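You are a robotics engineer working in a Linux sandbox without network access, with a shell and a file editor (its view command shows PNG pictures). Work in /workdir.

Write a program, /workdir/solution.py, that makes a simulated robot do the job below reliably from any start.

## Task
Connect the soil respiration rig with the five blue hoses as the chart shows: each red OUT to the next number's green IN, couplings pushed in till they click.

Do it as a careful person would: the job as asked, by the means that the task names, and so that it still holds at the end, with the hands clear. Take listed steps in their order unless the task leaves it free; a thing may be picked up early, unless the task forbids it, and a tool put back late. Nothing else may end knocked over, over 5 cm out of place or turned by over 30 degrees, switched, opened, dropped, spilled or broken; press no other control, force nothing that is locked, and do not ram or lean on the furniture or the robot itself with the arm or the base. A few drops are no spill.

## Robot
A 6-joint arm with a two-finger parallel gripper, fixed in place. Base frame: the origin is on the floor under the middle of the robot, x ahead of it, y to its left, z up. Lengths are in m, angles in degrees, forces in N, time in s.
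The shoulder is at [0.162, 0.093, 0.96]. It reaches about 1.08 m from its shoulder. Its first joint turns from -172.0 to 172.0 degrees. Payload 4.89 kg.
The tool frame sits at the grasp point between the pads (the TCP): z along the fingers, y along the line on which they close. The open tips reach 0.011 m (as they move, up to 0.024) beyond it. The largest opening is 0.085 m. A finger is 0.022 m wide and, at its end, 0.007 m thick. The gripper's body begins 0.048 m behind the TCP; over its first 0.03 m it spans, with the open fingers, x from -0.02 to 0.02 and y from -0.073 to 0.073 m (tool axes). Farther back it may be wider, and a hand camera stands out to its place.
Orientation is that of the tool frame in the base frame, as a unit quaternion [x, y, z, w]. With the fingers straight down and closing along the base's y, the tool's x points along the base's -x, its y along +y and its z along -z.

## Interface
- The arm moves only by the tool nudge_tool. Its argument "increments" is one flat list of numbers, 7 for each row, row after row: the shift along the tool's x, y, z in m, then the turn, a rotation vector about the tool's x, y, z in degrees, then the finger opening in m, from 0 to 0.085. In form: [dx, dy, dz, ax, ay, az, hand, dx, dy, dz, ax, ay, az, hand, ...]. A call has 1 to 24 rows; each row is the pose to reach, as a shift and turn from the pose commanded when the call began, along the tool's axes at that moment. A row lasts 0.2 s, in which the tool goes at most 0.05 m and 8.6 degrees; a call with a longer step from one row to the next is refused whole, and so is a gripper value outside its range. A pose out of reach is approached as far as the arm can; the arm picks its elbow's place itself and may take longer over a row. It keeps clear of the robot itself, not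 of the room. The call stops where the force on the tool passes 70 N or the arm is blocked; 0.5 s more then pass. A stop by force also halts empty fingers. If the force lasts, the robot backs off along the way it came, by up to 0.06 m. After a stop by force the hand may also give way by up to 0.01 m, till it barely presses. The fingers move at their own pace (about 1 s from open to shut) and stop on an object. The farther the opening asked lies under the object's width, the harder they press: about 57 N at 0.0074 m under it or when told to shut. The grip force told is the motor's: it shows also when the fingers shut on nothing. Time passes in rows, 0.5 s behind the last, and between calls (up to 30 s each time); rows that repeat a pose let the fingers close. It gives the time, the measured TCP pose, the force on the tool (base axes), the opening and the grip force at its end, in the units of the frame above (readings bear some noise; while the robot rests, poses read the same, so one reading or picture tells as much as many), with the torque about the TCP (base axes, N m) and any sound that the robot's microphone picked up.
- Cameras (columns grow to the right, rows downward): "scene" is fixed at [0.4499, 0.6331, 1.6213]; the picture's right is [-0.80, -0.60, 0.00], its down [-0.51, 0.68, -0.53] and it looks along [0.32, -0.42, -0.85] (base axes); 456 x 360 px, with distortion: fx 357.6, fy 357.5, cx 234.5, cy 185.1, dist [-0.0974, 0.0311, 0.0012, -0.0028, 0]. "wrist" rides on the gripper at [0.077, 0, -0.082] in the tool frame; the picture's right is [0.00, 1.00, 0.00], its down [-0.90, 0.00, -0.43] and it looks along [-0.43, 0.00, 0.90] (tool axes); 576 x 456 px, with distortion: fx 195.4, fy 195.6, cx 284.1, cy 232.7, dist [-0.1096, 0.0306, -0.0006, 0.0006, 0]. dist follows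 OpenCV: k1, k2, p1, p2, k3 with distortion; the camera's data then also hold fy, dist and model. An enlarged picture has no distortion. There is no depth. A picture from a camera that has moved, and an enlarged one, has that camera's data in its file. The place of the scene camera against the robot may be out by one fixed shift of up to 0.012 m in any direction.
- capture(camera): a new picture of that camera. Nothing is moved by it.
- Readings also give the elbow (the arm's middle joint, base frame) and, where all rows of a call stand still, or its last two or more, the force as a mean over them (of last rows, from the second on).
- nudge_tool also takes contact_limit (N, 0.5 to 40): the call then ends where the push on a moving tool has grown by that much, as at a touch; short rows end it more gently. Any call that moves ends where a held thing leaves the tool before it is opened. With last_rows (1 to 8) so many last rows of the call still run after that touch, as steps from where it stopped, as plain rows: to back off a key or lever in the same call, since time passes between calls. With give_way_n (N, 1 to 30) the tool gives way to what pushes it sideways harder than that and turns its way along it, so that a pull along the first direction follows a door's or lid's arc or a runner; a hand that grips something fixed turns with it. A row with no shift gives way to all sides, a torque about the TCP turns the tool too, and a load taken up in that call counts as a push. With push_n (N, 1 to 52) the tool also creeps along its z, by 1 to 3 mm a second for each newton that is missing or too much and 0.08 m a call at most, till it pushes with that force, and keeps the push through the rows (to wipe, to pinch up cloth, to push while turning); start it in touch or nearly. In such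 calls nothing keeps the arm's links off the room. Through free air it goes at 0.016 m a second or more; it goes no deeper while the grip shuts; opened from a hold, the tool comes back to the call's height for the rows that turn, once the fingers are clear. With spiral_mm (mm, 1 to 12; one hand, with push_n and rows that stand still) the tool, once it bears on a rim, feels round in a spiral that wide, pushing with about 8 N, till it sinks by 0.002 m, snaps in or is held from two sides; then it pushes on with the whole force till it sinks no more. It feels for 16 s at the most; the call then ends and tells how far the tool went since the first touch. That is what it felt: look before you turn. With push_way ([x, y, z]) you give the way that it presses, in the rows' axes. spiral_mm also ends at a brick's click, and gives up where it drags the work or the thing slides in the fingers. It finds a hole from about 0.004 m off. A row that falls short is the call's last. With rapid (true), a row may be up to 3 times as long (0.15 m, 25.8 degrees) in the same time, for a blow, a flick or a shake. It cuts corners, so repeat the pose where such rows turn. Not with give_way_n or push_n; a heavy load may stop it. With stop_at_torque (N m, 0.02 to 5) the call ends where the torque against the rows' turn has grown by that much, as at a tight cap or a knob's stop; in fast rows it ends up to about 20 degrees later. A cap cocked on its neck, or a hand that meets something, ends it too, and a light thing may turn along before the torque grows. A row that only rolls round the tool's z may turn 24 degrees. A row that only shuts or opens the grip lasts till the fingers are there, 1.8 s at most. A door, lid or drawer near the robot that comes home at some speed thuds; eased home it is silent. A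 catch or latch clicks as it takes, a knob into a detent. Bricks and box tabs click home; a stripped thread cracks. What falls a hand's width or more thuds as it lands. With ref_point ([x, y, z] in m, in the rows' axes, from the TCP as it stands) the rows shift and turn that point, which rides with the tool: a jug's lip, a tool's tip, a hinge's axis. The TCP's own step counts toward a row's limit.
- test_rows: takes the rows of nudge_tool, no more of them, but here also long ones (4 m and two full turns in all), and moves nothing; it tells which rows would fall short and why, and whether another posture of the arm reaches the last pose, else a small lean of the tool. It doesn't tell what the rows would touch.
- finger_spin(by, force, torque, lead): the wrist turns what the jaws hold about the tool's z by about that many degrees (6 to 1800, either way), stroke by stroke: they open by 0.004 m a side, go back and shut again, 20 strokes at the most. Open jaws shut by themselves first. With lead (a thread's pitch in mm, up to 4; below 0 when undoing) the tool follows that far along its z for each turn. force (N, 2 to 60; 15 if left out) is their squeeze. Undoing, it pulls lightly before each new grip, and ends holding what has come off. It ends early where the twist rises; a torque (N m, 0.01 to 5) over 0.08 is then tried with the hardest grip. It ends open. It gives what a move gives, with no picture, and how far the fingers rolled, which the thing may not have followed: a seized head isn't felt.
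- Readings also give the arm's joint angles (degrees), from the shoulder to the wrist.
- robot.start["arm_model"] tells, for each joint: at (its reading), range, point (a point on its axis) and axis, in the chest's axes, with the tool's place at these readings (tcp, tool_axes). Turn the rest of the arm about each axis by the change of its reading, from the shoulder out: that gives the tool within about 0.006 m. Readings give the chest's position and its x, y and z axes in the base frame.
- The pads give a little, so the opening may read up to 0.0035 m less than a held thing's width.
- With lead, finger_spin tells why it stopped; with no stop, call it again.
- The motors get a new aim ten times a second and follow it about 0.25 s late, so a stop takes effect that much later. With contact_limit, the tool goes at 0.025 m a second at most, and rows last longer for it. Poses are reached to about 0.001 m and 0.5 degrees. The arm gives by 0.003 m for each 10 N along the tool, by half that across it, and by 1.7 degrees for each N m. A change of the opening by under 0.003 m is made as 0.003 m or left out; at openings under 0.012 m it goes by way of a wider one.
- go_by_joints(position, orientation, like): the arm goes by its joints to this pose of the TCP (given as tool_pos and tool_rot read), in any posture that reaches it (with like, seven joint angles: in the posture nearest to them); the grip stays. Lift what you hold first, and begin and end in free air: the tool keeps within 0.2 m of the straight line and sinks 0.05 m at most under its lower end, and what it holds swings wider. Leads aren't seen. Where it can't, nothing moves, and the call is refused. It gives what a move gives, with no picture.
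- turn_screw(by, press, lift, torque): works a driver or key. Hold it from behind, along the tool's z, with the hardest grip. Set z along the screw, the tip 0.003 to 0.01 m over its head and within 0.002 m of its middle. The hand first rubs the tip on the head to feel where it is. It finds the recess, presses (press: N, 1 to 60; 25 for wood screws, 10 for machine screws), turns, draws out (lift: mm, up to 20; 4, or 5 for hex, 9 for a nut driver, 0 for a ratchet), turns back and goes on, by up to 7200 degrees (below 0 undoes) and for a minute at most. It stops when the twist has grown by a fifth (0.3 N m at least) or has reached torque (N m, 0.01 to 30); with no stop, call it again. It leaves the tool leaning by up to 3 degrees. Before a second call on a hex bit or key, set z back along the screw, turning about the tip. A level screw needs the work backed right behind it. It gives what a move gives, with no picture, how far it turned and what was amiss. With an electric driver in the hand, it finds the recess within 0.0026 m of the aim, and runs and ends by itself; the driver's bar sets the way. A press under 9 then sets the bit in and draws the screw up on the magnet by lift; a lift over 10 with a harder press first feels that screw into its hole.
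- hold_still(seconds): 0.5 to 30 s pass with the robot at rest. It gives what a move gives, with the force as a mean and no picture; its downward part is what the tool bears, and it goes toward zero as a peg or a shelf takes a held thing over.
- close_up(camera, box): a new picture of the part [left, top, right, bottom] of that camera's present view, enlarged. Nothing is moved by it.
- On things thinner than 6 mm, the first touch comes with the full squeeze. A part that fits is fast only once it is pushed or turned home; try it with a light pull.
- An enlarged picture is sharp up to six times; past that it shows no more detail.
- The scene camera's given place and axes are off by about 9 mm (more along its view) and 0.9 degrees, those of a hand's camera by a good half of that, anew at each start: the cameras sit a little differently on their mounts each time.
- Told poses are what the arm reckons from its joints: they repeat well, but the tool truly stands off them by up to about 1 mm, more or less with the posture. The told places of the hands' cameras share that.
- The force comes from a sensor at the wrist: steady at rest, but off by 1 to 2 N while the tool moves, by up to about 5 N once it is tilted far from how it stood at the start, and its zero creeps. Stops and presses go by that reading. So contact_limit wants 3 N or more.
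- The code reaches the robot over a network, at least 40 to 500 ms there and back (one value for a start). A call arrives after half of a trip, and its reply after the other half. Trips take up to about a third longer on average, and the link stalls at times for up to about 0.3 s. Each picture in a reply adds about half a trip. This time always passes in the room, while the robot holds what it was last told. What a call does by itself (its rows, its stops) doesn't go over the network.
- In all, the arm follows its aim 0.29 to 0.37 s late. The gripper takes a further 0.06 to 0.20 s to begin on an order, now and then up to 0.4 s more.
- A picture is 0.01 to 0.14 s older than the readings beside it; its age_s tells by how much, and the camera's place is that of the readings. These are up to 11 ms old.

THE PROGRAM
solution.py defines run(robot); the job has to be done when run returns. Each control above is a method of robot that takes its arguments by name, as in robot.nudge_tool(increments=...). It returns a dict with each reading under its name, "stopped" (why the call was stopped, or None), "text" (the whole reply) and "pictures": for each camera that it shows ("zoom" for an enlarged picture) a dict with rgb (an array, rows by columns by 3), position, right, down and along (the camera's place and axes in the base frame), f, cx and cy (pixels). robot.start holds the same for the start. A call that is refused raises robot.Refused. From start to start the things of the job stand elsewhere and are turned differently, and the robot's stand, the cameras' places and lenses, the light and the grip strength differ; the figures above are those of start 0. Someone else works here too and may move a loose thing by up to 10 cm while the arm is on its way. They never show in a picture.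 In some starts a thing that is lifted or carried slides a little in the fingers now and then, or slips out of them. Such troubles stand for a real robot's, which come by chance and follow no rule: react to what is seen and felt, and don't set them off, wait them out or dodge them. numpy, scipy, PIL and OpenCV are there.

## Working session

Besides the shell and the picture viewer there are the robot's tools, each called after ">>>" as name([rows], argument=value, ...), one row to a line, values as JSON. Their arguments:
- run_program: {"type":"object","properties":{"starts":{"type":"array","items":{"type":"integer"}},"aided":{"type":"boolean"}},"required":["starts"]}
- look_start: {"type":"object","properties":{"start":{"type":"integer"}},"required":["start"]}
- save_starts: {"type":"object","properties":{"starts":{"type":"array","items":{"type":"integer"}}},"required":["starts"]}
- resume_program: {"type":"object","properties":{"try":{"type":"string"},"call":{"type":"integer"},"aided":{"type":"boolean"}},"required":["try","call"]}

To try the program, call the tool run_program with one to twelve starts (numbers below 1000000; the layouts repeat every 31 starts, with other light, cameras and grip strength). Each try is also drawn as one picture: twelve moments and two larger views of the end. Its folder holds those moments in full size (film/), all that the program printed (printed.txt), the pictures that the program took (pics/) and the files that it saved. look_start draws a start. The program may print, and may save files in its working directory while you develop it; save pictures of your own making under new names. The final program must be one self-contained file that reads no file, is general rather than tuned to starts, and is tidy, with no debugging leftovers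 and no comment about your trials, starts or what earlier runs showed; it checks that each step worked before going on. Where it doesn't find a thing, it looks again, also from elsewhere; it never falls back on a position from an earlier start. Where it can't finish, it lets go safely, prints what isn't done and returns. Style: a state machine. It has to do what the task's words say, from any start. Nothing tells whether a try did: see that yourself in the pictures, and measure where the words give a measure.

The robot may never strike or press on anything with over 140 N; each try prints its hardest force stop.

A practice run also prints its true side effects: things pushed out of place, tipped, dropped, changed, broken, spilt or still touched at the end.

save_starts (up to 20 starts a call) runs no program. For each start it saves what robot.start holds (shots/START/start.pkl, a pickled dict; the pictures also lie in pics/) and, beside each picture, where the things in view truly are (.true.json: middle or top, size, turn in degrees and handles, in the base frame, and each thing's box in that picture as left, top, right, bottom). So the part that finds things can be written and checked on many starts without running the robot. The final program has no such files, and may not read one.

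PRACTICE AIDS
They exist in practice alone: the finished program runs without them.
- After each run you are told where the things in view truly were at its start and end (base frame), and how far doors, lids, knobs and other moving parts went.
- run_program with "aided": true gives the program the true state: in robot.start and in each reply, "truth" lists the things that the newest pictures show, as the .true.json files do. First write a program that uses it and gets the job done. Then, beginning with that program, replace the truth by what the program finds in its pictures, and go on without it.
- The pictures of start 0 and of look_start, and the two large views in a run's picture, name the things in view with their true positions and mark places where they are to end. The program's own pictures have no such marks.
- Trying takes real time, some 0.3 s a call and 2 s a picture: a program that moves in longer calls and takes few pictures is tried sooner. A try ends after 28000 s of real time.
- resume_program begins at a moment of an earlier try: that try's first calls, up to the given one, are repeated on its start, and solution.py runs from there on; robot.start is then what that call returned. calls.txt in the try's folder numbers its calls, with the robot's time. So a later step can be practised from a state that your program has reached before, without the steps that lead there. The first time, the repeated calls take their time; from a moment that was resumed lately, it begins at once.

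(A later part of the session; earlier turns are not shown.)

```bash
cd /workdir && cat src/30_eye.py src/40_rig.py
```

```text
class Eye:
    """The hand camera: aims it and takes pictures."""

    def __init__(self, robot, arm):
        self.robot, self.arm = robot, arm
        self.mount = np.zeros(6)
        self.lens = self.picture()
        self.place = arm.rot.T @ (self.lens.told_pos - arm.pos)
        self.axes = arm.rot.T @ self.lens.told_rot

    def picture(self, box=None):
        if box is None:
            reply = self.robot.capture(camera="wrist")
        else:
            reply = self.robot.close_up(camera="wrist", box=[int(round(edge)) for edge in box])
        return View(next(iter(reply["pictures"].values())), self.mount)

    def pixels(self, points):
        """Where points lie in the camera's present view."""
        self.lens.told_pos = self.arm.pos + self.arm.rot @ self.place
        self.lens.told_rot = self.arm.rot @ self.axes
        self.lens.set_mount(self.mount)
        return self.lens.project(points)

    def enlarge(self, points, clear=True):
        """An enlarged picture that holds these points, if wanted only from above the fingers."""
        size = self.lens.size
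        limit = size * [1, CLEAR_ROWS if clear else 1]
        pixels = np.clip(self.pixels(np.reshape(points, (-1, 3))), 0, limit)
        share = max(((pixels.max(0) - pixels.min(0)) / size).max(), 1 / 6)
        half = np.minimum(size * share, limit) / 2
        middle = np.clip((pixels.max(0) + pixels.min(0)) / 2, half, limit - half)
        return self.picture(np.r_[middle - half, middle + half])

    def pose_for(self, eye, target, heading, raise_by=20.0):
        """The tool's pose that shows target from eye, raise_by degrees above the picture's middle."""
        along = unit(target - eye)
        right = unit(across(np.cross(Z, heading), along))
        camera = turn(right, -raise_by) @ np.stack([right, np.cross(along, right), along], 1)
        rot = camera @ self.axes.T
        return eye - rot @ self.place, rot

    def go(self, eye, target, heading, raise_by=20.0, opening=None):
        """Looks at target from eye, or from as near to it as the arm reaches."""
        home = np.array([0.5, 0.1, eye[2]])
        for share, swivel in itertools.product(np.arange(0, 0.8, 0.05), (0, 14, -14)):
            pos, rot = self.pose_for(eye + share * (home - eye), target, turn(Z, swivel) @ heading, raise_by)
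            if self.arm.solve(pos, rot, 4.0) is not None:
                self.arm.move(pos, rot, opening)
                return
        raise Setback("a viewpoint is out of reach")


def find_rings(view):
    """Red and green patches with a round hole: (red?, the hole's pixel)."""
    r, g, b = np.moveaxis(cv2.GaussianBlur(view.rgb.astype(np.float32), (0, 0), 0.6), -1, 0)
    total = r + g + b + 30
    rings = []
    for red, score in ((True, (r - 1.5 * g) / total), (False, (g - np.maximum(r, b)) / total)):
        coloured = score[score > 0.05]
        if coloured.size < 30:
            continue
        mask = (score > max(0.04, 0.4 * np.percentile(coloured, 70))).astype(np.uint8)
        outlines, tree = cv2.findContours(mask, cv2.RETR_CCOMP, cv2.CHAIN_APPROX_NONE)
        for outline, links in zip(outlines, tree[0] if outlines else []):
            if links[3] < 0 or len(outline) < 10:
                continue
            middle, sides, tilt = cv2.fitEllipse(outline)
            if cv2.contourArea(outline) < 0.88 * np.pi * sides[0] * sides[1] / 4:
                continue
            around = np.zeros_like(mask)
            cv2.ellipse(around, (middle, (1.6 * sides[0], 1.6 * sides[1]), tilt), 1, 1)
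            if around.any() and mask[around > 0].mean() > 0.9:
                rings.append((red, np.array(middle)))
    return rings


def gather_rings(views, rings, z, reach, baseline=0.05):
    """Groups the rings whose rays meet at height z: (place, red?, [(view, pixel), ...])."""
    groups = []
    for view, found in zip(views, rings):
        for red, pixel in found:
            ray = view.rays(pixel)
            if ray[2] > -0.3:
                continue
            place = view.pos + ray * (z - view.pos[2]) / ray[2]
            for places, colour, seen in groups:
                if colour == red and norm(np.mean(places, 0) - place) < reach:
                    places.append(place)
                    seen.append((view, pixel))
                    break
            else:
                groups.append(([place], red, [(view, pixel)]))
    return [(np.mean(places, 0), red, seen) for places, red, seen in groups
            if max(norm(view.pos - seen[0][0].pos) for view, _ in seen) >= baseline]


def in_one_row(groups, tolerance):
    """The most groups that lie on one line."""
    best = []
    for first, _, _ in groups:
        for second, _, _ in groups:
            if norm(second - first) > 0.1:
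                way = unit(second - first)
                row = [group for group in groups if norm(across(group[0] - first, way)) < tolerance]
                best = max(best, row, key=len)
    return best


def rough_ports(views):
    """The places of the ports, at whichever height the views agree best; none if they don't agree."""
    rings = [find_rings(view) for view in views]
    top = min(view.pos[2] for view in views) - 0.1
    heights = np.arange(0.55, top, 0.005)
    counts = np.array([len(in_one_row(gather_rings(views, rings, z, 0.012), 0.01)) for z in heights], float)
    if counts.max() < 4:
        return None
    z = heights[np.argmax(ndimage.gaussian_filter1d(counts, 2))]
    return np.array([place for place, _, _ in in_one_row(gather_rings(views, rings, z, 0.02, 0.0), 0.012)])


def calibrate(views, z):
    """Fits the ports' places and the camera's mount together: (mount, places, red?)."""
    rings = [find_rings(view) for view in views]
    mount = np.zeros(6)
    for reach in (0.018, 0.004):
        ports = in_one_row(gather_rings(views, rings, z, reach), 0.008)
        if len(ports) < 4:
            raise Setback("too few ports are seen")

        def misfit(values):
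            for view in views:
                view.set_mount(values[:6])
            errors = [(view.project(place) - pixel) * norm(place - view.pos) / view.f
                      for place, (_, _, seen) in zip(values[6:].reshape(-1, 3), ports) for view, pixel in seen]
            return 1000 * np.concatenate(errors + [values[:3] * 0.03, values[3:6] * 0.015])

        fit = least_squares(misfit, np.concatenate([mount] + [place for place, _, _ in ports]),
                            loss="soft_l1", f_scale=0.3, x_scale=0.001)
        if np.median(np.abs(misfit(fit.x))) > 1.0 and reach < 0.01:
            raise Setback("the views of the ports do not agree")
        mount, z = fit.x[:6], float(np.median(fit.x[8::3]))
    ports = in_one_row(gather_rings(views, rings, z, 0.006, 0.0), 0.004)
    return mount, np.array([place for place, _, _ in ports]), [red for _, red, _ in ports]


class Port:
    """One port; state is None while it is free, else "in" or, once its coupling is seen to be home, "home"."""

    def __init__(self, place, red, station):
        self.place, self.red, self.state, self.mate = place, red, None, None
        self.heading = None         # the level way along which the hand comes to it
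        self.name = f"{'OUT' if red else 'IN'} {station}"


class Rig:
    """The row of ports. Its frame: ahead points from the robot's side to the chart, left along the row."""

    def __init__(self, places):
        self.middle = (places.max(0) + places.min(0)) / 2
        way = np.linalg.svd((places - places.mean(0))[:, :2])[2][0]
        ahead = np.array([way[1], -way[0], 0.0])
        self.ahead = ahead * np.sign(ahead @ self.middle)
        self.left = np.cross(Z, self.ahead)
        self.table = float(np.median(places[:, 2])) - PORT_HEIGHT
        self.ports, self.links, self.stations = [], [], []

    def at(self, ahead, left, up):
        """A point from the middle of the row of ports; up counts from the table."""
        ahead, left, up = (np.asarray(value, float)[..., None] for value in (ahead, left, up))
        return self.middle * [1, 1, 0] + ahead * self.ahead + left * self.left + (up + self.table) * Z

    def local(self, points):
        offset = points - self.at(0, 0, 0)
        return np.stack([offset @ self.ahead, offset @ self.left, offset[..., 2]], -1)

    def chain(self, places, reds):
        """Pairs each OUT with the next station's IN; the first station has an OUT alone, the last an IN."""
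        order = np.argsort(places @ self.left)
        order = order if reds[order[0]] else order[::-1]
        stations = np.split(order, np.flatnonzero(np.abs(np.diff(places[order] @ self.left)) > 1.4 * PORT_PAIR) + 1)
        if [sorted(reds[port] for port in station) for station in stations] != [[True]] + 4 * [[False, True]] + [[False]]:
            raise Setback("the ports seen do not make up the six stations")
        self.ports = [Port(places[port], reds[port], number + 1)
                      for number, station in enumerate(stations) for port in station]
        self.links = list(zip([port for port in self.ports if port.red], [port for port in self.ports if not port.red]))
        for first, second in self.links:
            first.mate, second.mate = second, first
        jars = [self.local(places[station])[:, 1].mean() for station in stations[1:5]]
        self.stations = [2 * jars[0] - jars[1], *jars, 2 * jars[3] - jars[2]]

    def surface(self):
        """Points on the stations, on their board and on the chart behind them."""
        block = box_grid([0, 0, (LID_TOP + BOARD_HEIGHT) / 2], [LID_HALF, LID_HALF, (LID_TOP - BOARD_HEIGHT) / 2],
                         LID_HALF / 4.5)
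        on_top = block[:, 2] == block[:, 2].max()
        box = block[on_top | (np.abs(block[:, :2]).max(1) > LID_HALF - 0.001)]
        jar, low = box.copy(), box[:, 2] < LID_BOTTOM - 0.003
        jar[low, :2] = JAR_RADIUS * unit(jar[low, :2])
        parts = [shape + [LID_AHEAD, left, 0] for shape, left in zip([box] + 4 * [jar] + [box], self.stations)]
        profile = [(BOARD_FRONT, BOARD_HEIGHT)] + [(0.11 + 0.2 * up, up) for up in np.arange(0, 0.3, 0.02)]
        row = np.arange(min(self.stations) - 0.05, max(self.stations) + 0.05, 0.008)
        parts.append([(ahead, left, up) for ahead, up in profile for left in row])
        return self.at(*np.concatenate(parts).T)

    def balls(self, without=None):
        """Balls (x, y, z, radius) on the rig and on the hoses that stand in its ports."""
        balls = [np.c_[self.surface, np.zeros(len(self.surface))]]
        for port in self.ports:
            if port is not without:
                balls.append([[*(port.place - 0.007 * Z), COLLAR_RADIUS]])
            if port is not without and port.state:
                heights = np.arange(0.006, 0.13, 0.006)
                balls.append(np.c_[port.place + heights[:, None] * Z, np.where(heights < 0.025, SLEEVE_RADIUS, 0.005)])
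        for first, second in self.links:
            if first.state and second.state:
                top = np.linspace(first.place, second.place, 12) + (ARCH_HEIGHT - PORT_HEIGHT - 0.025) * Z
                balls.append(np.c_[top, np.full(len(top), 0.02)])
        return np.concatenate(balls)
```

```bash
cd /workdir && cat src/50_coupling.py src/60_table.py src/70_hand.py
```

```text
Coupling = collections.namedtuple("Coupling", "middle axis score")


# Edges of a coupling: how they show, and whether they can be trusted between the fingers.
DARK, ANY, BLUE_INSIDE, BLUE_OUTSIDE = range(4)
FLANKS = [  # look, trusted, radius, places along the axis
    (DARK, False, SLEEVE_RADIUS, np.linspace(SLEEVE_BACK + 0.002, SLEEVE_FRONT - 0.002, 7)),
    (ANY, True, TIP_RADIUS, np.array([0.015, 0.018, 0.021])),
    (ANY, True, FERRULE_RADIUS, np.array([-0.019, -0.021, -0.023])),
    (BLUE_INSIDE, False, HOSE_RADIUS, np.array([-0.029, -0.032]))]
ENDS = [  # look, trusted, place along the axis, radius of the end face, radius of what stands on it, places across
    (ANY, True, TIP, 0.002, 0.0, np.array([-0.001, 0.001])),
    (DARK, True, SLEEVE_FRONT, 0.0074, TIP_RADIUS, np.array([-6.2, -5.2, -4.2, -2, -0.7, 0.7, 2, 4.2, 5.2, 6.2]) / 1000),
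    (DARK, False, SLEEVE_BACK, 0.0074, FERRULE_RADIUS, np.array([-6, -3, -1, 1, 3, 6]) / 1000),
    (BLUE_OUTSIDE, True, FERRULE_BACK, 0.0038, HOSE_RADIUS, np.array([-1.8, -0.6, 0.6, 1.8]) / 1000)]


def outline(view, middles, axes):
    """The outlines of couplings as the view sees them: points, ways outwards, looks, trusted?"""
    middles, axes = middles[:, None], axes[:, None]
    to_eye = view.pos - middles
    near = unit(across(to_eye, axes))
    side = np.cross(axes, near)
    height = np.sum(to_eye * axes, -1, keepdims=True)
    edges = []
    for (look, trusted, radius, along), sign in itertools.product(FLANKS, (-1, 1)):
        edges.append((middles + along[:, None] * axes + sign * radius * side, sign * side, look, trusted))
    for look, trusted, along, radius, inner, offsets in ENDS:
        offsets, out = offsets[:, None], np.sign(along)
        rim = np.sqrt(radius ** 2 - offsets ** 2)
        on_face = np.where(np.abs(offsets) < inner, np.sqrt(np.abs(inner ** 2 - offsets ** 2)), -rim)
        nearness = np.where(out * (height - along) > 0, on_face, rim)
        edges.append((middles + along * axes + offsets * side + nearness * near, out * axes, look, trusted))
    counts = [points.shape[1] for points, _, _, _ in edges]
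    points, ways, looks, trusted = zip(*edges)
    return (np.concatenate(points, 1), np.repeat(np.concatenate(ways, 1), counts, 1),
            np.repeat(looks, counts), np.repeat(trusted, counts))


def likeness(views, middles, axes, blur, held=False):
    """How well couplings at these poses fit the pictures, with edges taken as about blur wide."""
    total, count = np.zeros(len(middles)), np.zeros(len(middles))
    for view in views:
        points, ways, looks, trusted = outline(view, middles, axes)
        width = max(blur, 1.2 * norm(middles[0] - view.pos) / view.f[0])
        step = sum(view.sample(points + w * ways) - view.sample(points - w * ways) for w in (width / 2, width)) / 2
        lighter, bluer = step[..., 0], step[..., 1]
        other = np.hypot(lighter, bluer)
        edges = np.choose(looks, [lighter, 0.5 * other, np.maximum(-bluer, 0.4 * other), 2 * bluer])
        edges = np.sign(edges) * (np.sqrt(np.abs(edges) + 0.05) - np.sqrt(0.05))
        core = view.sample(middles[:, None] + np.array([5, 0, -5, -10, -30, -35])[:, None] / 1000 * axes[:, None])
        sleeve, hose = core[:, :4].max(1), core[:, 4:].mean(1)
        body = (np.minimum(hose[:, 1] - sleeve[:, 1], 0.2) + np.minimum(hose[:, 1], 0.2)
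                + 0.5 * np.minimum(hose[:, 0] - sleeve[:, 0], 0.3))
        score = edges[:, trusted].mean(1) if held and blur < 0.0007 else edges.mean(1) + 0.6 * (body - 0.55)
        total += np.nan_to_num(score)
        count += np.isfinite(score)
    return total / np.maximum(count, min(2, len(views)))


def refine(views, guess, spread, swing, rounds=16):
    """Improves a coupling's pose by drawing ever narrower samples round it; spread in m, swing in degrees."""
    random = np.random.default_rng(0)
    first = unit(np.cross(guess.axis, np.eye(3)[np.argmin(np.abs(guess.axis))]))
    tilts = np.radians(swing) * np.stack([first, np.cross(guess.axis, first)])
    mean, scatter = np.zeros(5), np.eye(5)
    for blur in np.geomspace(0.002, 0.0002, rounds):
        draws = random.multivariate_normal(mean, scatter, 250)
        middles, axes = guess.middle + draws[:, :3] * spread, unit(guess.axis + draws[:, 3:] @ tilts)
        best = draws[np.argsort(0.002 * np.sum(draws ** 2, 1) - likeness(views, middles, axes, blur))[:40]]
        scatter = 0.3 * scatter + 0.8 * (best - mean).T @ (best - mean) / len(best)
        mean = best.mean(0)
    middle, axis = guess.middle + mean[:3] * spread, unit(guess.axis + mean[3:] @ tilts)
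    return Coupling(middle, axis, float(likeness(views, middle[None], axis[None], 0.001)[0]))


def directions(way, cone, step=12):
    """Unit vectors within cone degrees of way, about step degrees apart."""
    count = int(41253 / step ** 2)
    z = np.linspace(-1, 1, count)
    azimuth = np.arange(count) * np.pi * (3 - np.sqrt(5))
    every = np.stack([np.sqrt(1 - z * z) * np.cos(azimuth), np.sqrt(1 - z * z) * np.sin(azimuth), z], 1)
    return every[every @ way >= np.cos(np.radians(cone))]


def seen_by_all(views, points, value):
    """The least value(tones) that the views show at points, of those that see them, two at least."""
    values = np.array([value(view.sample(points)) for view in views])
    enough = np.isfinite(values).sum(0) >= min(2, len(views))
    return np.where(enough, np.fmin.reduce(values, 0), -np.inf)


def find_couplings(views, spots, axes, most, least=0.24):
    """Couplings with their middles near spots and their axes near one of axes, the best first."""
    darkness = seen_by_all(views, spots, lambda tones: -tones[..., 0] - 3 * np.maximum(tones[..., 1] - 0.15, 0))
    order = np.argsort(-darkness)[:6000]
    spots, darkness = spots[order], darkness[order]
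    spots = spots[darkness > darkness[0] - 0.9]
    middles, axes = np.repeat(spots, len(axes), 0), np.tile(axes, (len(spots), 1))
    for along in (-0.03, -0.036):
        blue = seen_by_all(views, middles + along * axes, lambda tones: tones[..., 1]) > 0.15
        middles, axes = middles[blue], axes[blue]
    if not len(middles):
        return []
    pick = np.random.default_rng(0).permutation(len(middles))[:30000]
    middles, axes = middles[pick], axes[pick]
    scores = likeness(views, middles, axes, 0.003)
    found = []
    for _ in range(2 * most + 2):
        best = np.argmax(scores)
        if scores[best] < 0.045:
            break
        coupling = refine(views, Coupling(middles[best], axes[best], 0), 0.002, 8, 10)
        for middle in (middles[best], coupling.middle):
            scores[np.linalg.norm(middles - middle, axis=1) < 0.011] = -1
        if coupling.score > least and all(norm(coupling.middle - other.middle) > 0.012 for other in found):
            found.append(coupling)
    return sorted(found, key=lambda coupling: -coupling.score)[:most]


def rise_of(port, views):
    """How far the coupling in a port stands over its seat; None if none is seen there."""
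    rises = np.arange(-0.004, 0.014, 0.00025)
    rise, aside, tilt = np.array(list(itertools.product(
        rises, np.arange(-0.002, 0.0021, 0.00025), np.radians(np.arange(-9, 10, 3))))).T[..., None]
    scores = 0
    for view in views:
        side = unit(np.cross(Z, port.place - view.pos))
        upwards = np.cos(tilt) * Z + np.sin(tilt) * side
        middles = port.place + (SEATED + rise) * upwards + aside * side
        scores += likeness([view], middles, -upwards, 0.0006).reshape(len(rises), -1).max(1)
    return rises[np.argmax(scores)] if scores.max() / len(views) > 0.22 else None


def hose_evidence(views, points):
    """How clearly the views agree on the middle of a blue hose at points, from 0 to about 1."""
    total, count = 0, 0
    for view in views:
        sharp = np.clip((view.tones[..., 1] - 0.05) / 0.25, 0, 1)
        value = view.sample(points, cv2.GaussianBlur(sharp, (0, 0), view.f[0] / 235))
        total, count = total + np.nan_to_num(value), count + np.isfinite(value)
    return total / np.maximum(count, 2)


def body_of(coupling):
    """Balls (x, y, z, radius) that make up a coupling."""
    along = np.array([0.021, 0.015, 0.005, -0.002, -0.008, -0.021])
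    radii = [TIP_RADIUS] * 2 + [SLEEVE_RADIUS + 0.001] * 3 + [FERRULE_RADIUS]
    return np.c_[coupling.middle + along[:, None] * coupling.axis, radii]


class Table:
    """The loose hoses before the rig, each followed from every coupling that is seen."""

    STEP = 0.002
    LOW, HIGH = np.array([-0.46, -0.52, 0.001]), np.array([-0.03, 0.52, 0.026])

    def __init__(self, views, rig):
        self.rig = rig
        cells = np.meshgrid(*(np.arange(low, high, self.STEP) for low, high in zip(self.LOW, self.HIGH)), indexing="ij")
        self.blue = hose_evidence(views, rig.at(*cells))
        ahead, left = np.meshgrid(*(np.arange(low, high, 0.003) for low, high in zip(self.LOW[:2], self.HIGH[:2])))
        level = np.array([turn(Z, degrees) @ X for degrees in range(0, 360, 8)])
        self.couplings = find_couplings(views, rig.at(ahead, left, 0.009).reshape(-1, 3), level, 10)
        self.hoses = [self.trace(coupling) for coupling in self.couplings]

    def trace(self, coupling, step=0.005, width=400):
        """Points along the hose of a coupling, found by keeping the best of many smooth continuations."""
        start = self.rig.local(coupling.middle + FERRULE_BACK * coupling.axis)
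        heading = np.arctan2(-coupling.axis @ self.rig.left, -coupling.axis @ self.rig.ahead)
        states = np.array([[*start, heading, 0.0, 0.0]])
        paths = states[:, None, :3]
        options = np.array(list(itertools.product(np.radians([-6, -3, -1, 0, 1, 3, 6]), (-0.0007, 0, 0.0007))))
        for _ in range(round(HOSE_LENGTH / step)):
            parents = np.repeat(np.arange(len(states)), len(options))
            x, y, z, heading, bend, score = states[parents].T
            change, rise = np.tile(options, (len(states), 1)).T
            bend = 0.8 * bend + change
            heading = heading + bend
            x, y, z = x + step * np.cos(heading), y + step * np.sin(heading), np.maximum(z + rise, 0.002)
            seen = ndimage.map_coordinates(self.blue, ((np.c_[x, y, z] - self.LOW) / self.STEP).T, order=1)
            score = score + seen - 12 * change ** 2 - 2 * bend ** 2 - 15 * abs(rise)
            order = np.argsort(-score)
            alike = np.round(np.c_[x, y, z, heading][order] / [0.001, 0.001, 0.0007, 0.08]) @ [1e9, 1e6, 1e3, 1]
            keep = order[np.sort(np.unique(alike, return_index=True)[1])[:width]]
            states = np.c_[x, y, z, heading, bend, score][keep]
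            paths = np.concatenate([paths[parents[keep]], states[:, None, :3]], 1)
        return self.rig.at(*paths[0].T)

    def balls(self, index):
        hose = self.hoses[index]
        return np.r_[body_of(self.couplings[index]), np.c_[hose, np.full(len(hose), HOSE_RADIUS)]]

    def same_hose(self, first, second):
        return np.median(cdist(self.hoses[first][:, :2], self.hoses[second][:, :2]).min(1)) < 0.004

    def burden(self, index):
        """How far other hoses lie over this one where they cross it, in m; below 0 if it lies on top."""
        ends = [other for other in range(len(self.hoses)) if self.same_hose(index, other)]
        own = np.concatenate([self.balls(end) for end in ends])
        worst = -0.008
        for other in set(range(len(self.hoses))) - set(ends):
            balls = self.balls(other)
            apart = cdist(own[:, :2], balls[:, :2]) - own[:, 3:] - balls[:, 3]
            for i, j in np.argwhere(apart < -0.002):
                near_own, near_other = apart[:, j] < 0.012, apart[i] < 0.012
                worst = max(worst, balls[near_other, 2].mean() - own[near_own, 2].mean())
        return worst

    def beside(self, index):
        """The balls of everything but this coupling and the beginning of its hose."""
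        coupling = self.couplings[index]
        balls = np.concatenate([self.balls(other) for other in range(len(self.hoses))])
        offset = balls[:, :3] - coupling.middle
        own = (np.linalg.norm(across(offset, coupling.axis), axis=1) < 0.005) & (np.abs(offset @ coupling.axis) < 0.05)
        return balls[~own]


Grasp = collections.namedtuple("Grasp", "pos rot opening belly lean room cost")
Target = collections.namedtuple("Target", "coupling balls grasp")


def hand_frame(axis, belly, lean):
    """The tool's rotation with the fingers lean degrees off axis towards belly, and the camera on the tip's side."""
    cos, sin = np.cos(np.radians(lean)), np.sin(np.radians(lean))
    z, x = cos * axis + sin * belly, sin * axis - cos * belly
    return np.stack([x, np.cross(z, x), z], 1)


def fingers_down(rot):
    """rot, tilted by the shortest way till the fingers point down."""
    return turn(np.cross(rot[:, 2], -Z) + 1e-9, angle(rot[:, 2], -Z)) @ rot


def hand_room(pos, rot, opening, balls, floor):
    """The least distance of pads, fingers, body, wrist and camera from the balls and the floor."""
    pad = opening / 2
    low, high = np.array([[(-PAD_HALF, pad, -0.014), (PAD_HALF, pad + 0.007, PAD_END)],
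                          [(-0.009, pad, -0.025), (0.009, pad + 0.013, 0.016)],
                          [(-0.016, pad, -0.05), (0.016, pad + 0.03, -0.02)],
                          [(-0.02, 0, -0.08), (0.02, 0.066, -0.045)],
                          [(-0.062, 0, -0.3), (0.05, 0.05, -0.07)],
                          [(0.03, 0, -0.125), (0.098, 0.018, -0.07)]]).transpose(1, 0, 2)
    points = (balls[:, :3] - pos) @ rot
    points[:, 1] = np.abs(points[:, 1])
    outside = np.maximum(low - points[:, None], points[:, None] - high)
    distances = np.linalg.norm(np.maximum(outside, 0), axis=2) + np.minimum(outside.max(2), 0) - balls[:, 3:]
    up = rot[2] * [1, -np.sign(rot[2, 1]), 1]
    lowest = pos[2] + np.minimum(low * up, high * up).sum(1).min()
    return min(distances.min(initial=1.0), 0.003 + 2 * (lowest - floor))


def plan_grasp(arm, coupling, balls, wanted, rolls=range(-90, 91, 15), leans=PLUG_LEANS):
    """The best way to take a coupling by its sleeve, coming as nearly along wanted as there is room; or None."""
    balls = balls[np.linalg.norm(balls[:, :3] - coupling.middle, axis=1) < 0.33]
    facing = unit(across(wanted, coupling.axis))
    lying = abs(coupling.axis[2]) < 0.5
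    options = []
    for roll, skew, lean, opening in itertools.product(rolls, (0, 4, -4, 8, -8), leans, (0.036, 0.029, 0.024)):
        cost = abs(roll) / 30 + abs(skew) / 5 + (0.036 - opening) * 100 + abs(lean - (55 if lying else 45)) / 10
        options.append((cost, roll, skew, lean, opening))
    best = None
    for cost, roll, skew, lean, opening in sorted(options):
        if best is not None and cost >= best.cost:
            break
        belly = turn(coupling.axis, roll) @ facing
        rot = hand_frame(turn(belly, skew) @ coupling.axis, belly, lean)
        depth = max(0.006 - PAD_HALF * abs(np.cos(np.radians(lean))), 0) if lying else 0.004
        pos = coupling.middle - (0.002 + depth / 2) * coupling.axis + (depth - PAD_END) * rot[:, 2]
        room = min(hand_room(pos - back * belly, rot, opening, balls, arm.floor) for back in (0, 0.015, 0.04))
        cost += 1500 * max(0.003 - room, 0)
        if room > -0.008 and (best is None or cost < best.cost) and arm.reaches([pos, pos - 0.1 * belly], rot):
            best = Grasp(pos, rot, opening, belly, lean, room, cost)
    return best
```

```bash
cd /workdir && sed -n 1,290p src/80_job.py
```

```text
State = enum.Enum("State", "FIND_RIG SURVEY PICK TURN_UP CHOOSE_PORT PLUG CHECK_SEAT PRESS_HOME FETCH "
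                           "DRAW_OUT BRING SEARCH RECOVER PUT_DOWN HANG_BACK LAST_LOOK END")


class Job:
    """The state machine. Each state is a method that returns the next one; a setback leads to RECOVER."""

    MOST_SETBACKS = 20

    def __init__(self, robot):
        self.arm = Arm(robot)
        self.eye = Eye(robot, self.arm)
        self.rig = None
        self.setbacks = 0
        self.target = None          # the coupling to take next, what lies beside it, and the way to come at it
        self.held = None            # the coupling in the fingers, in the tool's frame
        self.port = None            # the port being worked on
        self.wanted_side = 1        # 1 if the free end had best hang left of the hand, else -1
        self.hanging = None         # where the free end of the half connected hose should hang
        self.tried = []             # the places at which the hand has tried to take a coupling
        self.failed = None          # the state that had the last setback
        self.rise = 0.0             # how far the coupling in that port stands over its seat
        self.presses = 0
        self.last_looks = 0

    def run(self):
        state = State.FIND_RIG
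        while state is not State.END and self.setbacks < self.MOST_SETBACKS + 4:
            try:
                state = getattr(self, state.name.lower())()
            except (Setback, self.arm.robot.Refused) as setback:
                print(f"{state.name}: {setback}")
                self.setbacks += 1
                self.failed, state = state, State.RECOVER
        self.report()

    def report(self):
        if self.rig is None:
            print("Not done: the rig was not found, no hose is connected.")
            return
        for first, second in self.rig.links:
            if not first.state == second.state == "home":
                print(f"Not done: {first.name} to {second.name}.")

    # Shared steps

    def back_off(self):
        """Takes the hand into the free air before the rig."""
        arm, rig = self.arm, self.rig
        ahead, left, up = rig.local(arm.pos)
        if ahead > -0.15 or up < 0.16 or arm.joints[4] > FOLD_OPEN:
            if up < 0.06:
                arm.move(arm.pos + 0.06 * Z, step=0.02)
            pos = rig.at(min(ahead, -0.16), left, max(up, 0.18))
            arm.move(pos, self.eased(pos, arm.rot, arm.joints), step=0.025)

    def eased(self, pos, rot, joints):
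        """rot, if need be turned about the vertical, so that it is in reach at pos with no spin from these joints."""
        for swivel in (0, 12, -12, 25, -25, 45, -45):
            solved = self.arm.solve(pos, turn(Z, swivel) @ rot)
            if solved is not None and joints is not None and abs(solved[5] - joints[5]) < 120:
                return turn(Z, swivel) @ rot
        raise Setback("no pose is in reach there")

    def travel(self, pos, rot, opening=None):
        """Goes to a pose by way of the free air before the rig."""
        self.back_off()
        ahead, left, up = self.rig.local(pos)
        above = self.rig.at(min(ahead, -0.16), left, max(up, 0.19))
        self.arm.move(above, self.eased(above, rot, self.arm.solve(pos, rot, 0.5, FOLD_SHUT + 4)), opening)
        self.arm.move(pos, rot, step=0.025)

    def take(self):
        """Takes the target by its sleeve, after a close look from two sides."""
        arm = self.arm
        coupling, balls, grasp = self.target
        self.tried.append(coupling.middle)
        if grasp is None:
            raise Setback("the coupling is out of reach")
        hover = grasp.pos - 0.06 * grasp.belly
        views = []
        aside = [hover - 0.03 * grasp.belly - 0.04 * coupling.axis + side * grasp.rot[:, 1] for side in (0.03, -0.03, 0)]
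        self.travel(next((pos for pos in aside if arm.reaches([pos, hover], grasp.rot)), hover), grasp.rot, 0.075)
        for _ in range(2):
            arm.rest(0.5)
            views.append(self.eye.enlarge(box_grid(coupling.middle, 0.036, 0.072), clear=False))
            if len(views) == 1:
                arm.move(hover, grasp.rot, step=0.02)
        found = find_couplings(views, box_grid(coupling.middle, 0.008, 0.002), directions(coupling.axis, 20, 8), 1)
        if not found:
            raise Setback("the coupling is no longer where it was")
        coupling = refine(views, found[0], 0.001, 3)
        coupling.middle[2] = max(coupling.middle[2], arm.floor + SLEEVE_RADIUS)
        grasp = plan_grasp(arm, coupling, balls, grasp.belly, (0, 5, -5), [grasp.lean])
        if grasp is None:
            raise Setback("the coupling is out of reach")
        self.close_in(grasp)
        arm.grip(0.0)
        self.check_grip()
        self.held = Coupling(arm.rot.T @ (coupling.middle - arm.pos) * [1, 0, 1],
                             unit(arm.rot.T @ coupling.axis * [1, 0, 1]), 0)

    def close_in(self, grasp):
        """Goes the last way to a grasp, slowly and ready to stop at a touch."""
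        arm = self.arm
        arm.move(grasp.pos - 0.03 * grasp.belly, grasp.rot, grasp.opening, step=0.015)
        arm.settle(grasp.pos - 0.03 * grasp.belly, grasp.rot)
        if arm.rows(arm.path(grasp.pos, grasp.rot, 0.005, 2), contact_limit=8)["stopped"]:
            short = norm(grasp.pos - arm.pos)
            arm.rows([(arm.pos - (0.02 if short > 0.003 else 0.003) * grasp.belly, arm.rot)])
            if short > 0.003:
                raise Setback("the fingers met something on their way")

    def check_grip(self):
        if abs(self.arm.gap - 2 * SLEEVE_RADIUS) > 0.003:
            raise Setback("the fingers do not hold a sleeve")

    def look_at_held(self):
        """Measures how far the coupling has slid or plainly turned in the fingers."""
        arm = self.arm
        arm.rest(0.5)
        self.check_grip()
        axis, side = arm.rot @ self.held.axis, arm.rot[:, 1]
        pivot = arm.pos + arm.rot @ self.held.middle - GRIP_BEHIND * axis
        view = self.eye.enlarge([pivot + 0.048 * axis, pivot - 0.042 * axis], clear=False)
        along, aside, tilt = np.array(list(itertools.product(
            GRIP_BEHIND + np.arange(-0.016, 0.0161, 0.0005), np.arange(-0.002, 0.0021, 0.0005),
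            [tilt for tilt in range(-45, 46, 3) if abs(tilt) != 6]))).T[..., None]
        axes = Rotation.from_rotvec(tilt * side, degrees=True).apply(axis)
        middles = pivot + along * axes + aside * side
        scores = sum(likeness([view], middles, axes, blur, True) for blur in (0.0004, 0.0008)) / 2
        turned = np.abs(tilt[:, 0]) > 6
        best = np.argmax(scores - 0.04 * turned)
        if scores[best] < 0.2:
            raise Setback("the coupling is not seen in the fingers")
        axis = axes[best] if turned[best] else axis
        self.held = Coupling(arm.rot.T @ (pivot + along[best] * axis - arm.pos), arm.rot.T @ axis, scores[best])

    def free_end(self):
        """How far ahead, left and up the hose's other end hangs from the held one. The hand sinks between
        two pictures, so that only what rides along with it is the same in both."""
        arm, rig = self.arm, self.rig
        views, places = [], []
        for sink in (0, 0.035):
            arm.move(arm.pos - sink * Z, step=0.01)
            arm.rest(1.0)
            places.append(arm.pos + arm.rot @ self.held.middle)
            region = box_grid(places[-1] - HANG_BELOW * Z, [0.03, 0.09, 0.036], 0.003)
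            views.append(self.eye.enlarge(box_grid(places[-1] - HANG_BELOW * Z, [0.01, 0.11, 0.07], 0.02), clear=False))
        views[0].pos = views[0].pos + places[1] - places[0]
        found = find_couplings(views, region, directions(-Z, 45), 1, 0.22)
        if not found:
            raise Setback("the hose's other end does not hang free")
        return rig.local(found[0].middle) - rig.local(places[1])

    def lean(self):
        """The angle between the fingers and the held coupling's axis."""
        return np.degrees(np.arctan2(self.held.axis[0], self.held.axis[2]))

    def upright(self, tip, heading):
        """The tool's pose that holds the coupling upright with its tip there."""
        rot = hand_frame(-Z, heading, self.lean())
        return tip - rot @ (self.held.middle + TIP * self.held.axis), rot

    def way_in(self, port, heading):
        """What it costs to plug a port from that heading: the lack of room, or infinity out of reach."""
        pos, rot = self.upright(port.place + (SEATED - TIP) * Z, heading)
        places = [pos + 0.005 * Z, pos + 0.06 * Z, pos + 0.06 * Z - 0.04 * heading, pos + 0.06 * Z - 0.09 * heading]
        if not self.arm.reaches(places, rot, 4.0, FOLD_SHUT):
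            return np.inf
        balls = self.rig.balls(without=port)
        room = min(hand_room(place, rot, 0.023, balls, self.arm.floor) for place in places)
        return 1000 * max(0.004 - room, 0)

    def choose_heading(self, wanted):
        """Sets the port's heading: the one nearest to wanted that leaves room."""
        headings = [turn(Z, swivel) @ wanted for swivel in (0, 10, -10, 20, -20, 30, -30)]
        costs = [self.way_in(self.port, heading) + angle(heading, wanted) / 10 for heading in headings]
        if not np.isfinite(min(costs)):
            raise Setback(f"{self.port.name} is out of reach")
        self.port.heading = headings[np.argmin(costs)]

    def let_go(self):
        """Opens round a coupling and draws the hand away along the fingers."""
        self.held = None
        self.arm.grip(0.023)
        self.arm.move(self.arm.pos - 0.09 * self.arm.rot[:, 2], step=0.015)

    def find_bore(self, shift):
        """Lowers the tip onto the port and feels round if it meets the rim; whether it is in the bore then."""
        arm, port = self.arm, self.port
        pos, rot = self.upright(port.place + shift * port.heading, port.heading)
        deep = pos[2] - 0.003
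        arm.move(pos + 0.012 * Z, rot, step=0.01, swing=3)
        arm.move(pos + 0.004 * Z, rot, step=0.004, contact_limit=8)
        arm.settle(pos + 0.004 * Z, rot)
        idle = arm.force
        if arm.press_down(deep - 0.0025, 15, 0.002) > deep:
            arm.move(arm.pos + 0.002 * Z, rot)
            arm.rows([(arm.pos, arm.rot)] * 5, push_n=9, spiral_mm=5, push_way=(arm.rot.T @ -Z).tolist())
            self.check_grip()
            tip = arm.pos + arm.rot @ (self.held.middle + TIP * self.held.axis)
            arm.move(*self.upright(tip, port.heading), swing=2)
            if arm.press_down(deep - 0.0025, 24) > deep:
                return False
        arm.give_way(idle)
        return arm.clicked or arm.hemmed_in()

    def look_at_ports(self, ports, swivels=()):
        """Pictures of the couplings in these ports: from two sides, or else from where the hand is."""
        rig = self.rig
        span = [port.place + side * rig.left + up * Z for port in ports for side, up in ((-0.02, -0.02), (0.02, 0.075))]
        if not swivels:
            return [self.eye.enlarge(span, clear=False)]
        self.back_off()
        middle, views = np.mean([port.place for port in ports], 0), []
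        for swivel in swivels:
            heading = turn(Z, swivel) @ rig.ahead
            self.eye.go(middle - 0.25 * heading + 0.07 * Z, middle, heading, 10, 0.085)
            views.append(self.eye.enlarge(span))
        return views

    def unplugged(self, views, couplings):
        """Those of the couplings that some view shows apart from all that stand in ports."""
        seats = np.reshape([port.place + SEATED * Z for port in self.rig.ports if port.state], (-1, 3))
        return [coupling for coupling in couplings
                if any(np.all(np.linalg.norm(across(seats - view.pos, unit(coupling.middle - view.pos)), axis=1) > 0.012)
                       for view in views)]

    def loose_target(self, coupling, balls, wanted, rolls=range(-90, 91, 15)):
        """A way to take a coupling and its cost, which grows with a poor fit and with each try at that place."""
        tries = sum(norm(place - coupling.middle) < 0.015 for place in self.tried)
        doubt = 80 * max(0.36 - coupling.score, 0) + 8 * tries if tries < 3 else np.inf
        for leans, detour in ((PLUG_LEANS, 0), (STEEP_LEANS, 10)):
            grasp = plan_grasp(self.arm, coupling, balls, wanted, rolls, leans)
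            if grasp is not None:
                return Target(coupling, balls, grasp), grasp.cost + detour + doubt
        return None, np.inf

    def next_work(self):
        """The state that goes on with the job when the hand is empty."""
        ports = self.rig.ports
        for state, waiting in ((State.CHECK_SEAT, [port for port in ports if port.state == "in"]),
                               (State.FETCH, [port for port in ports if port.mate.state and not port.state])):
            if waiting:
                self.port = waiting[0]
                return state
        self.port = None
        return State.LAST_LOOK if all(port.state for port in ports) else State.SURVEY

    def way_to_second_end(self):
        """The state that takes the target, or that draws it out first if it is hemmed in or was missed."""
        grasp = self.target.grasp
        hard = grasp is None or grasp.room < 0.001 or self.failed is State.BRING
        hangs = self.target.coupling.axis[2] < -0.6
        return State.DRAW_OUT if hard and hangs and self.failed is not State.DRAW_OUT else State.BRING

    # States

    def find_rig(self):
        """Finds the ports, and from them how the hand camera truly sits."""
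        arm, eye = self.arm, self.eye
        arm.move(np.r_[arm.pos[:2], max(arm.pos[2], 1.05)], opening=0.085)
        shift = np.array([(0, 0, 0), (-0.08, 0.15, 0.05), (-0.08, -0.15, 0.05), (0.1, 0, 0.05)][self.setbacks % 4])
        views = []
        for y in (0.1, 0.3):
            eye.go(np.array([0.55, y, 1.2]) + shift, np.array([0.85, 0.2, 0.85]) + shift * [1, 1, 0], X, 12)
            views += [eye.picture([u - 112, 76, u + 112, 253]) for u in (112, 288, 464)]
        places = rough_ports(views)
        if places is None:
            raise Setback("no row of ports is seen")
        views = []
        for spots in (RIG_VIEWS, MORE_RIG_VIEWS):
            rig = Rig(places)
            arm.floor = rig.table
            for ahead, left, up, swivel, raise_by in spots:
                eye.go(rig.at(ahead, left, up), rig.at(0, left, PORT_HEIGHT), turn(Z, swivel) @ rig.ahead, raise_by)
                views += [eye.enlarge(rig.at([[-0.03], [0.03]], left + np.array(part), PORT_HEIGHT))
                          for part in ((-0.21, 0.01), (-0.01, 0.21))]
            for view in views:
                view.set_mount(np.zeros(6))
            eye.mount, places, reds = calibrate(views, rig.table + PORT_HEIGHT)
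            if len(places) == 10:
                break
        rig = Rig(places)
        rig.chain(places, reds)
        self.rig, arm.floor = rig, rig.table
        return State.SURVEY
```

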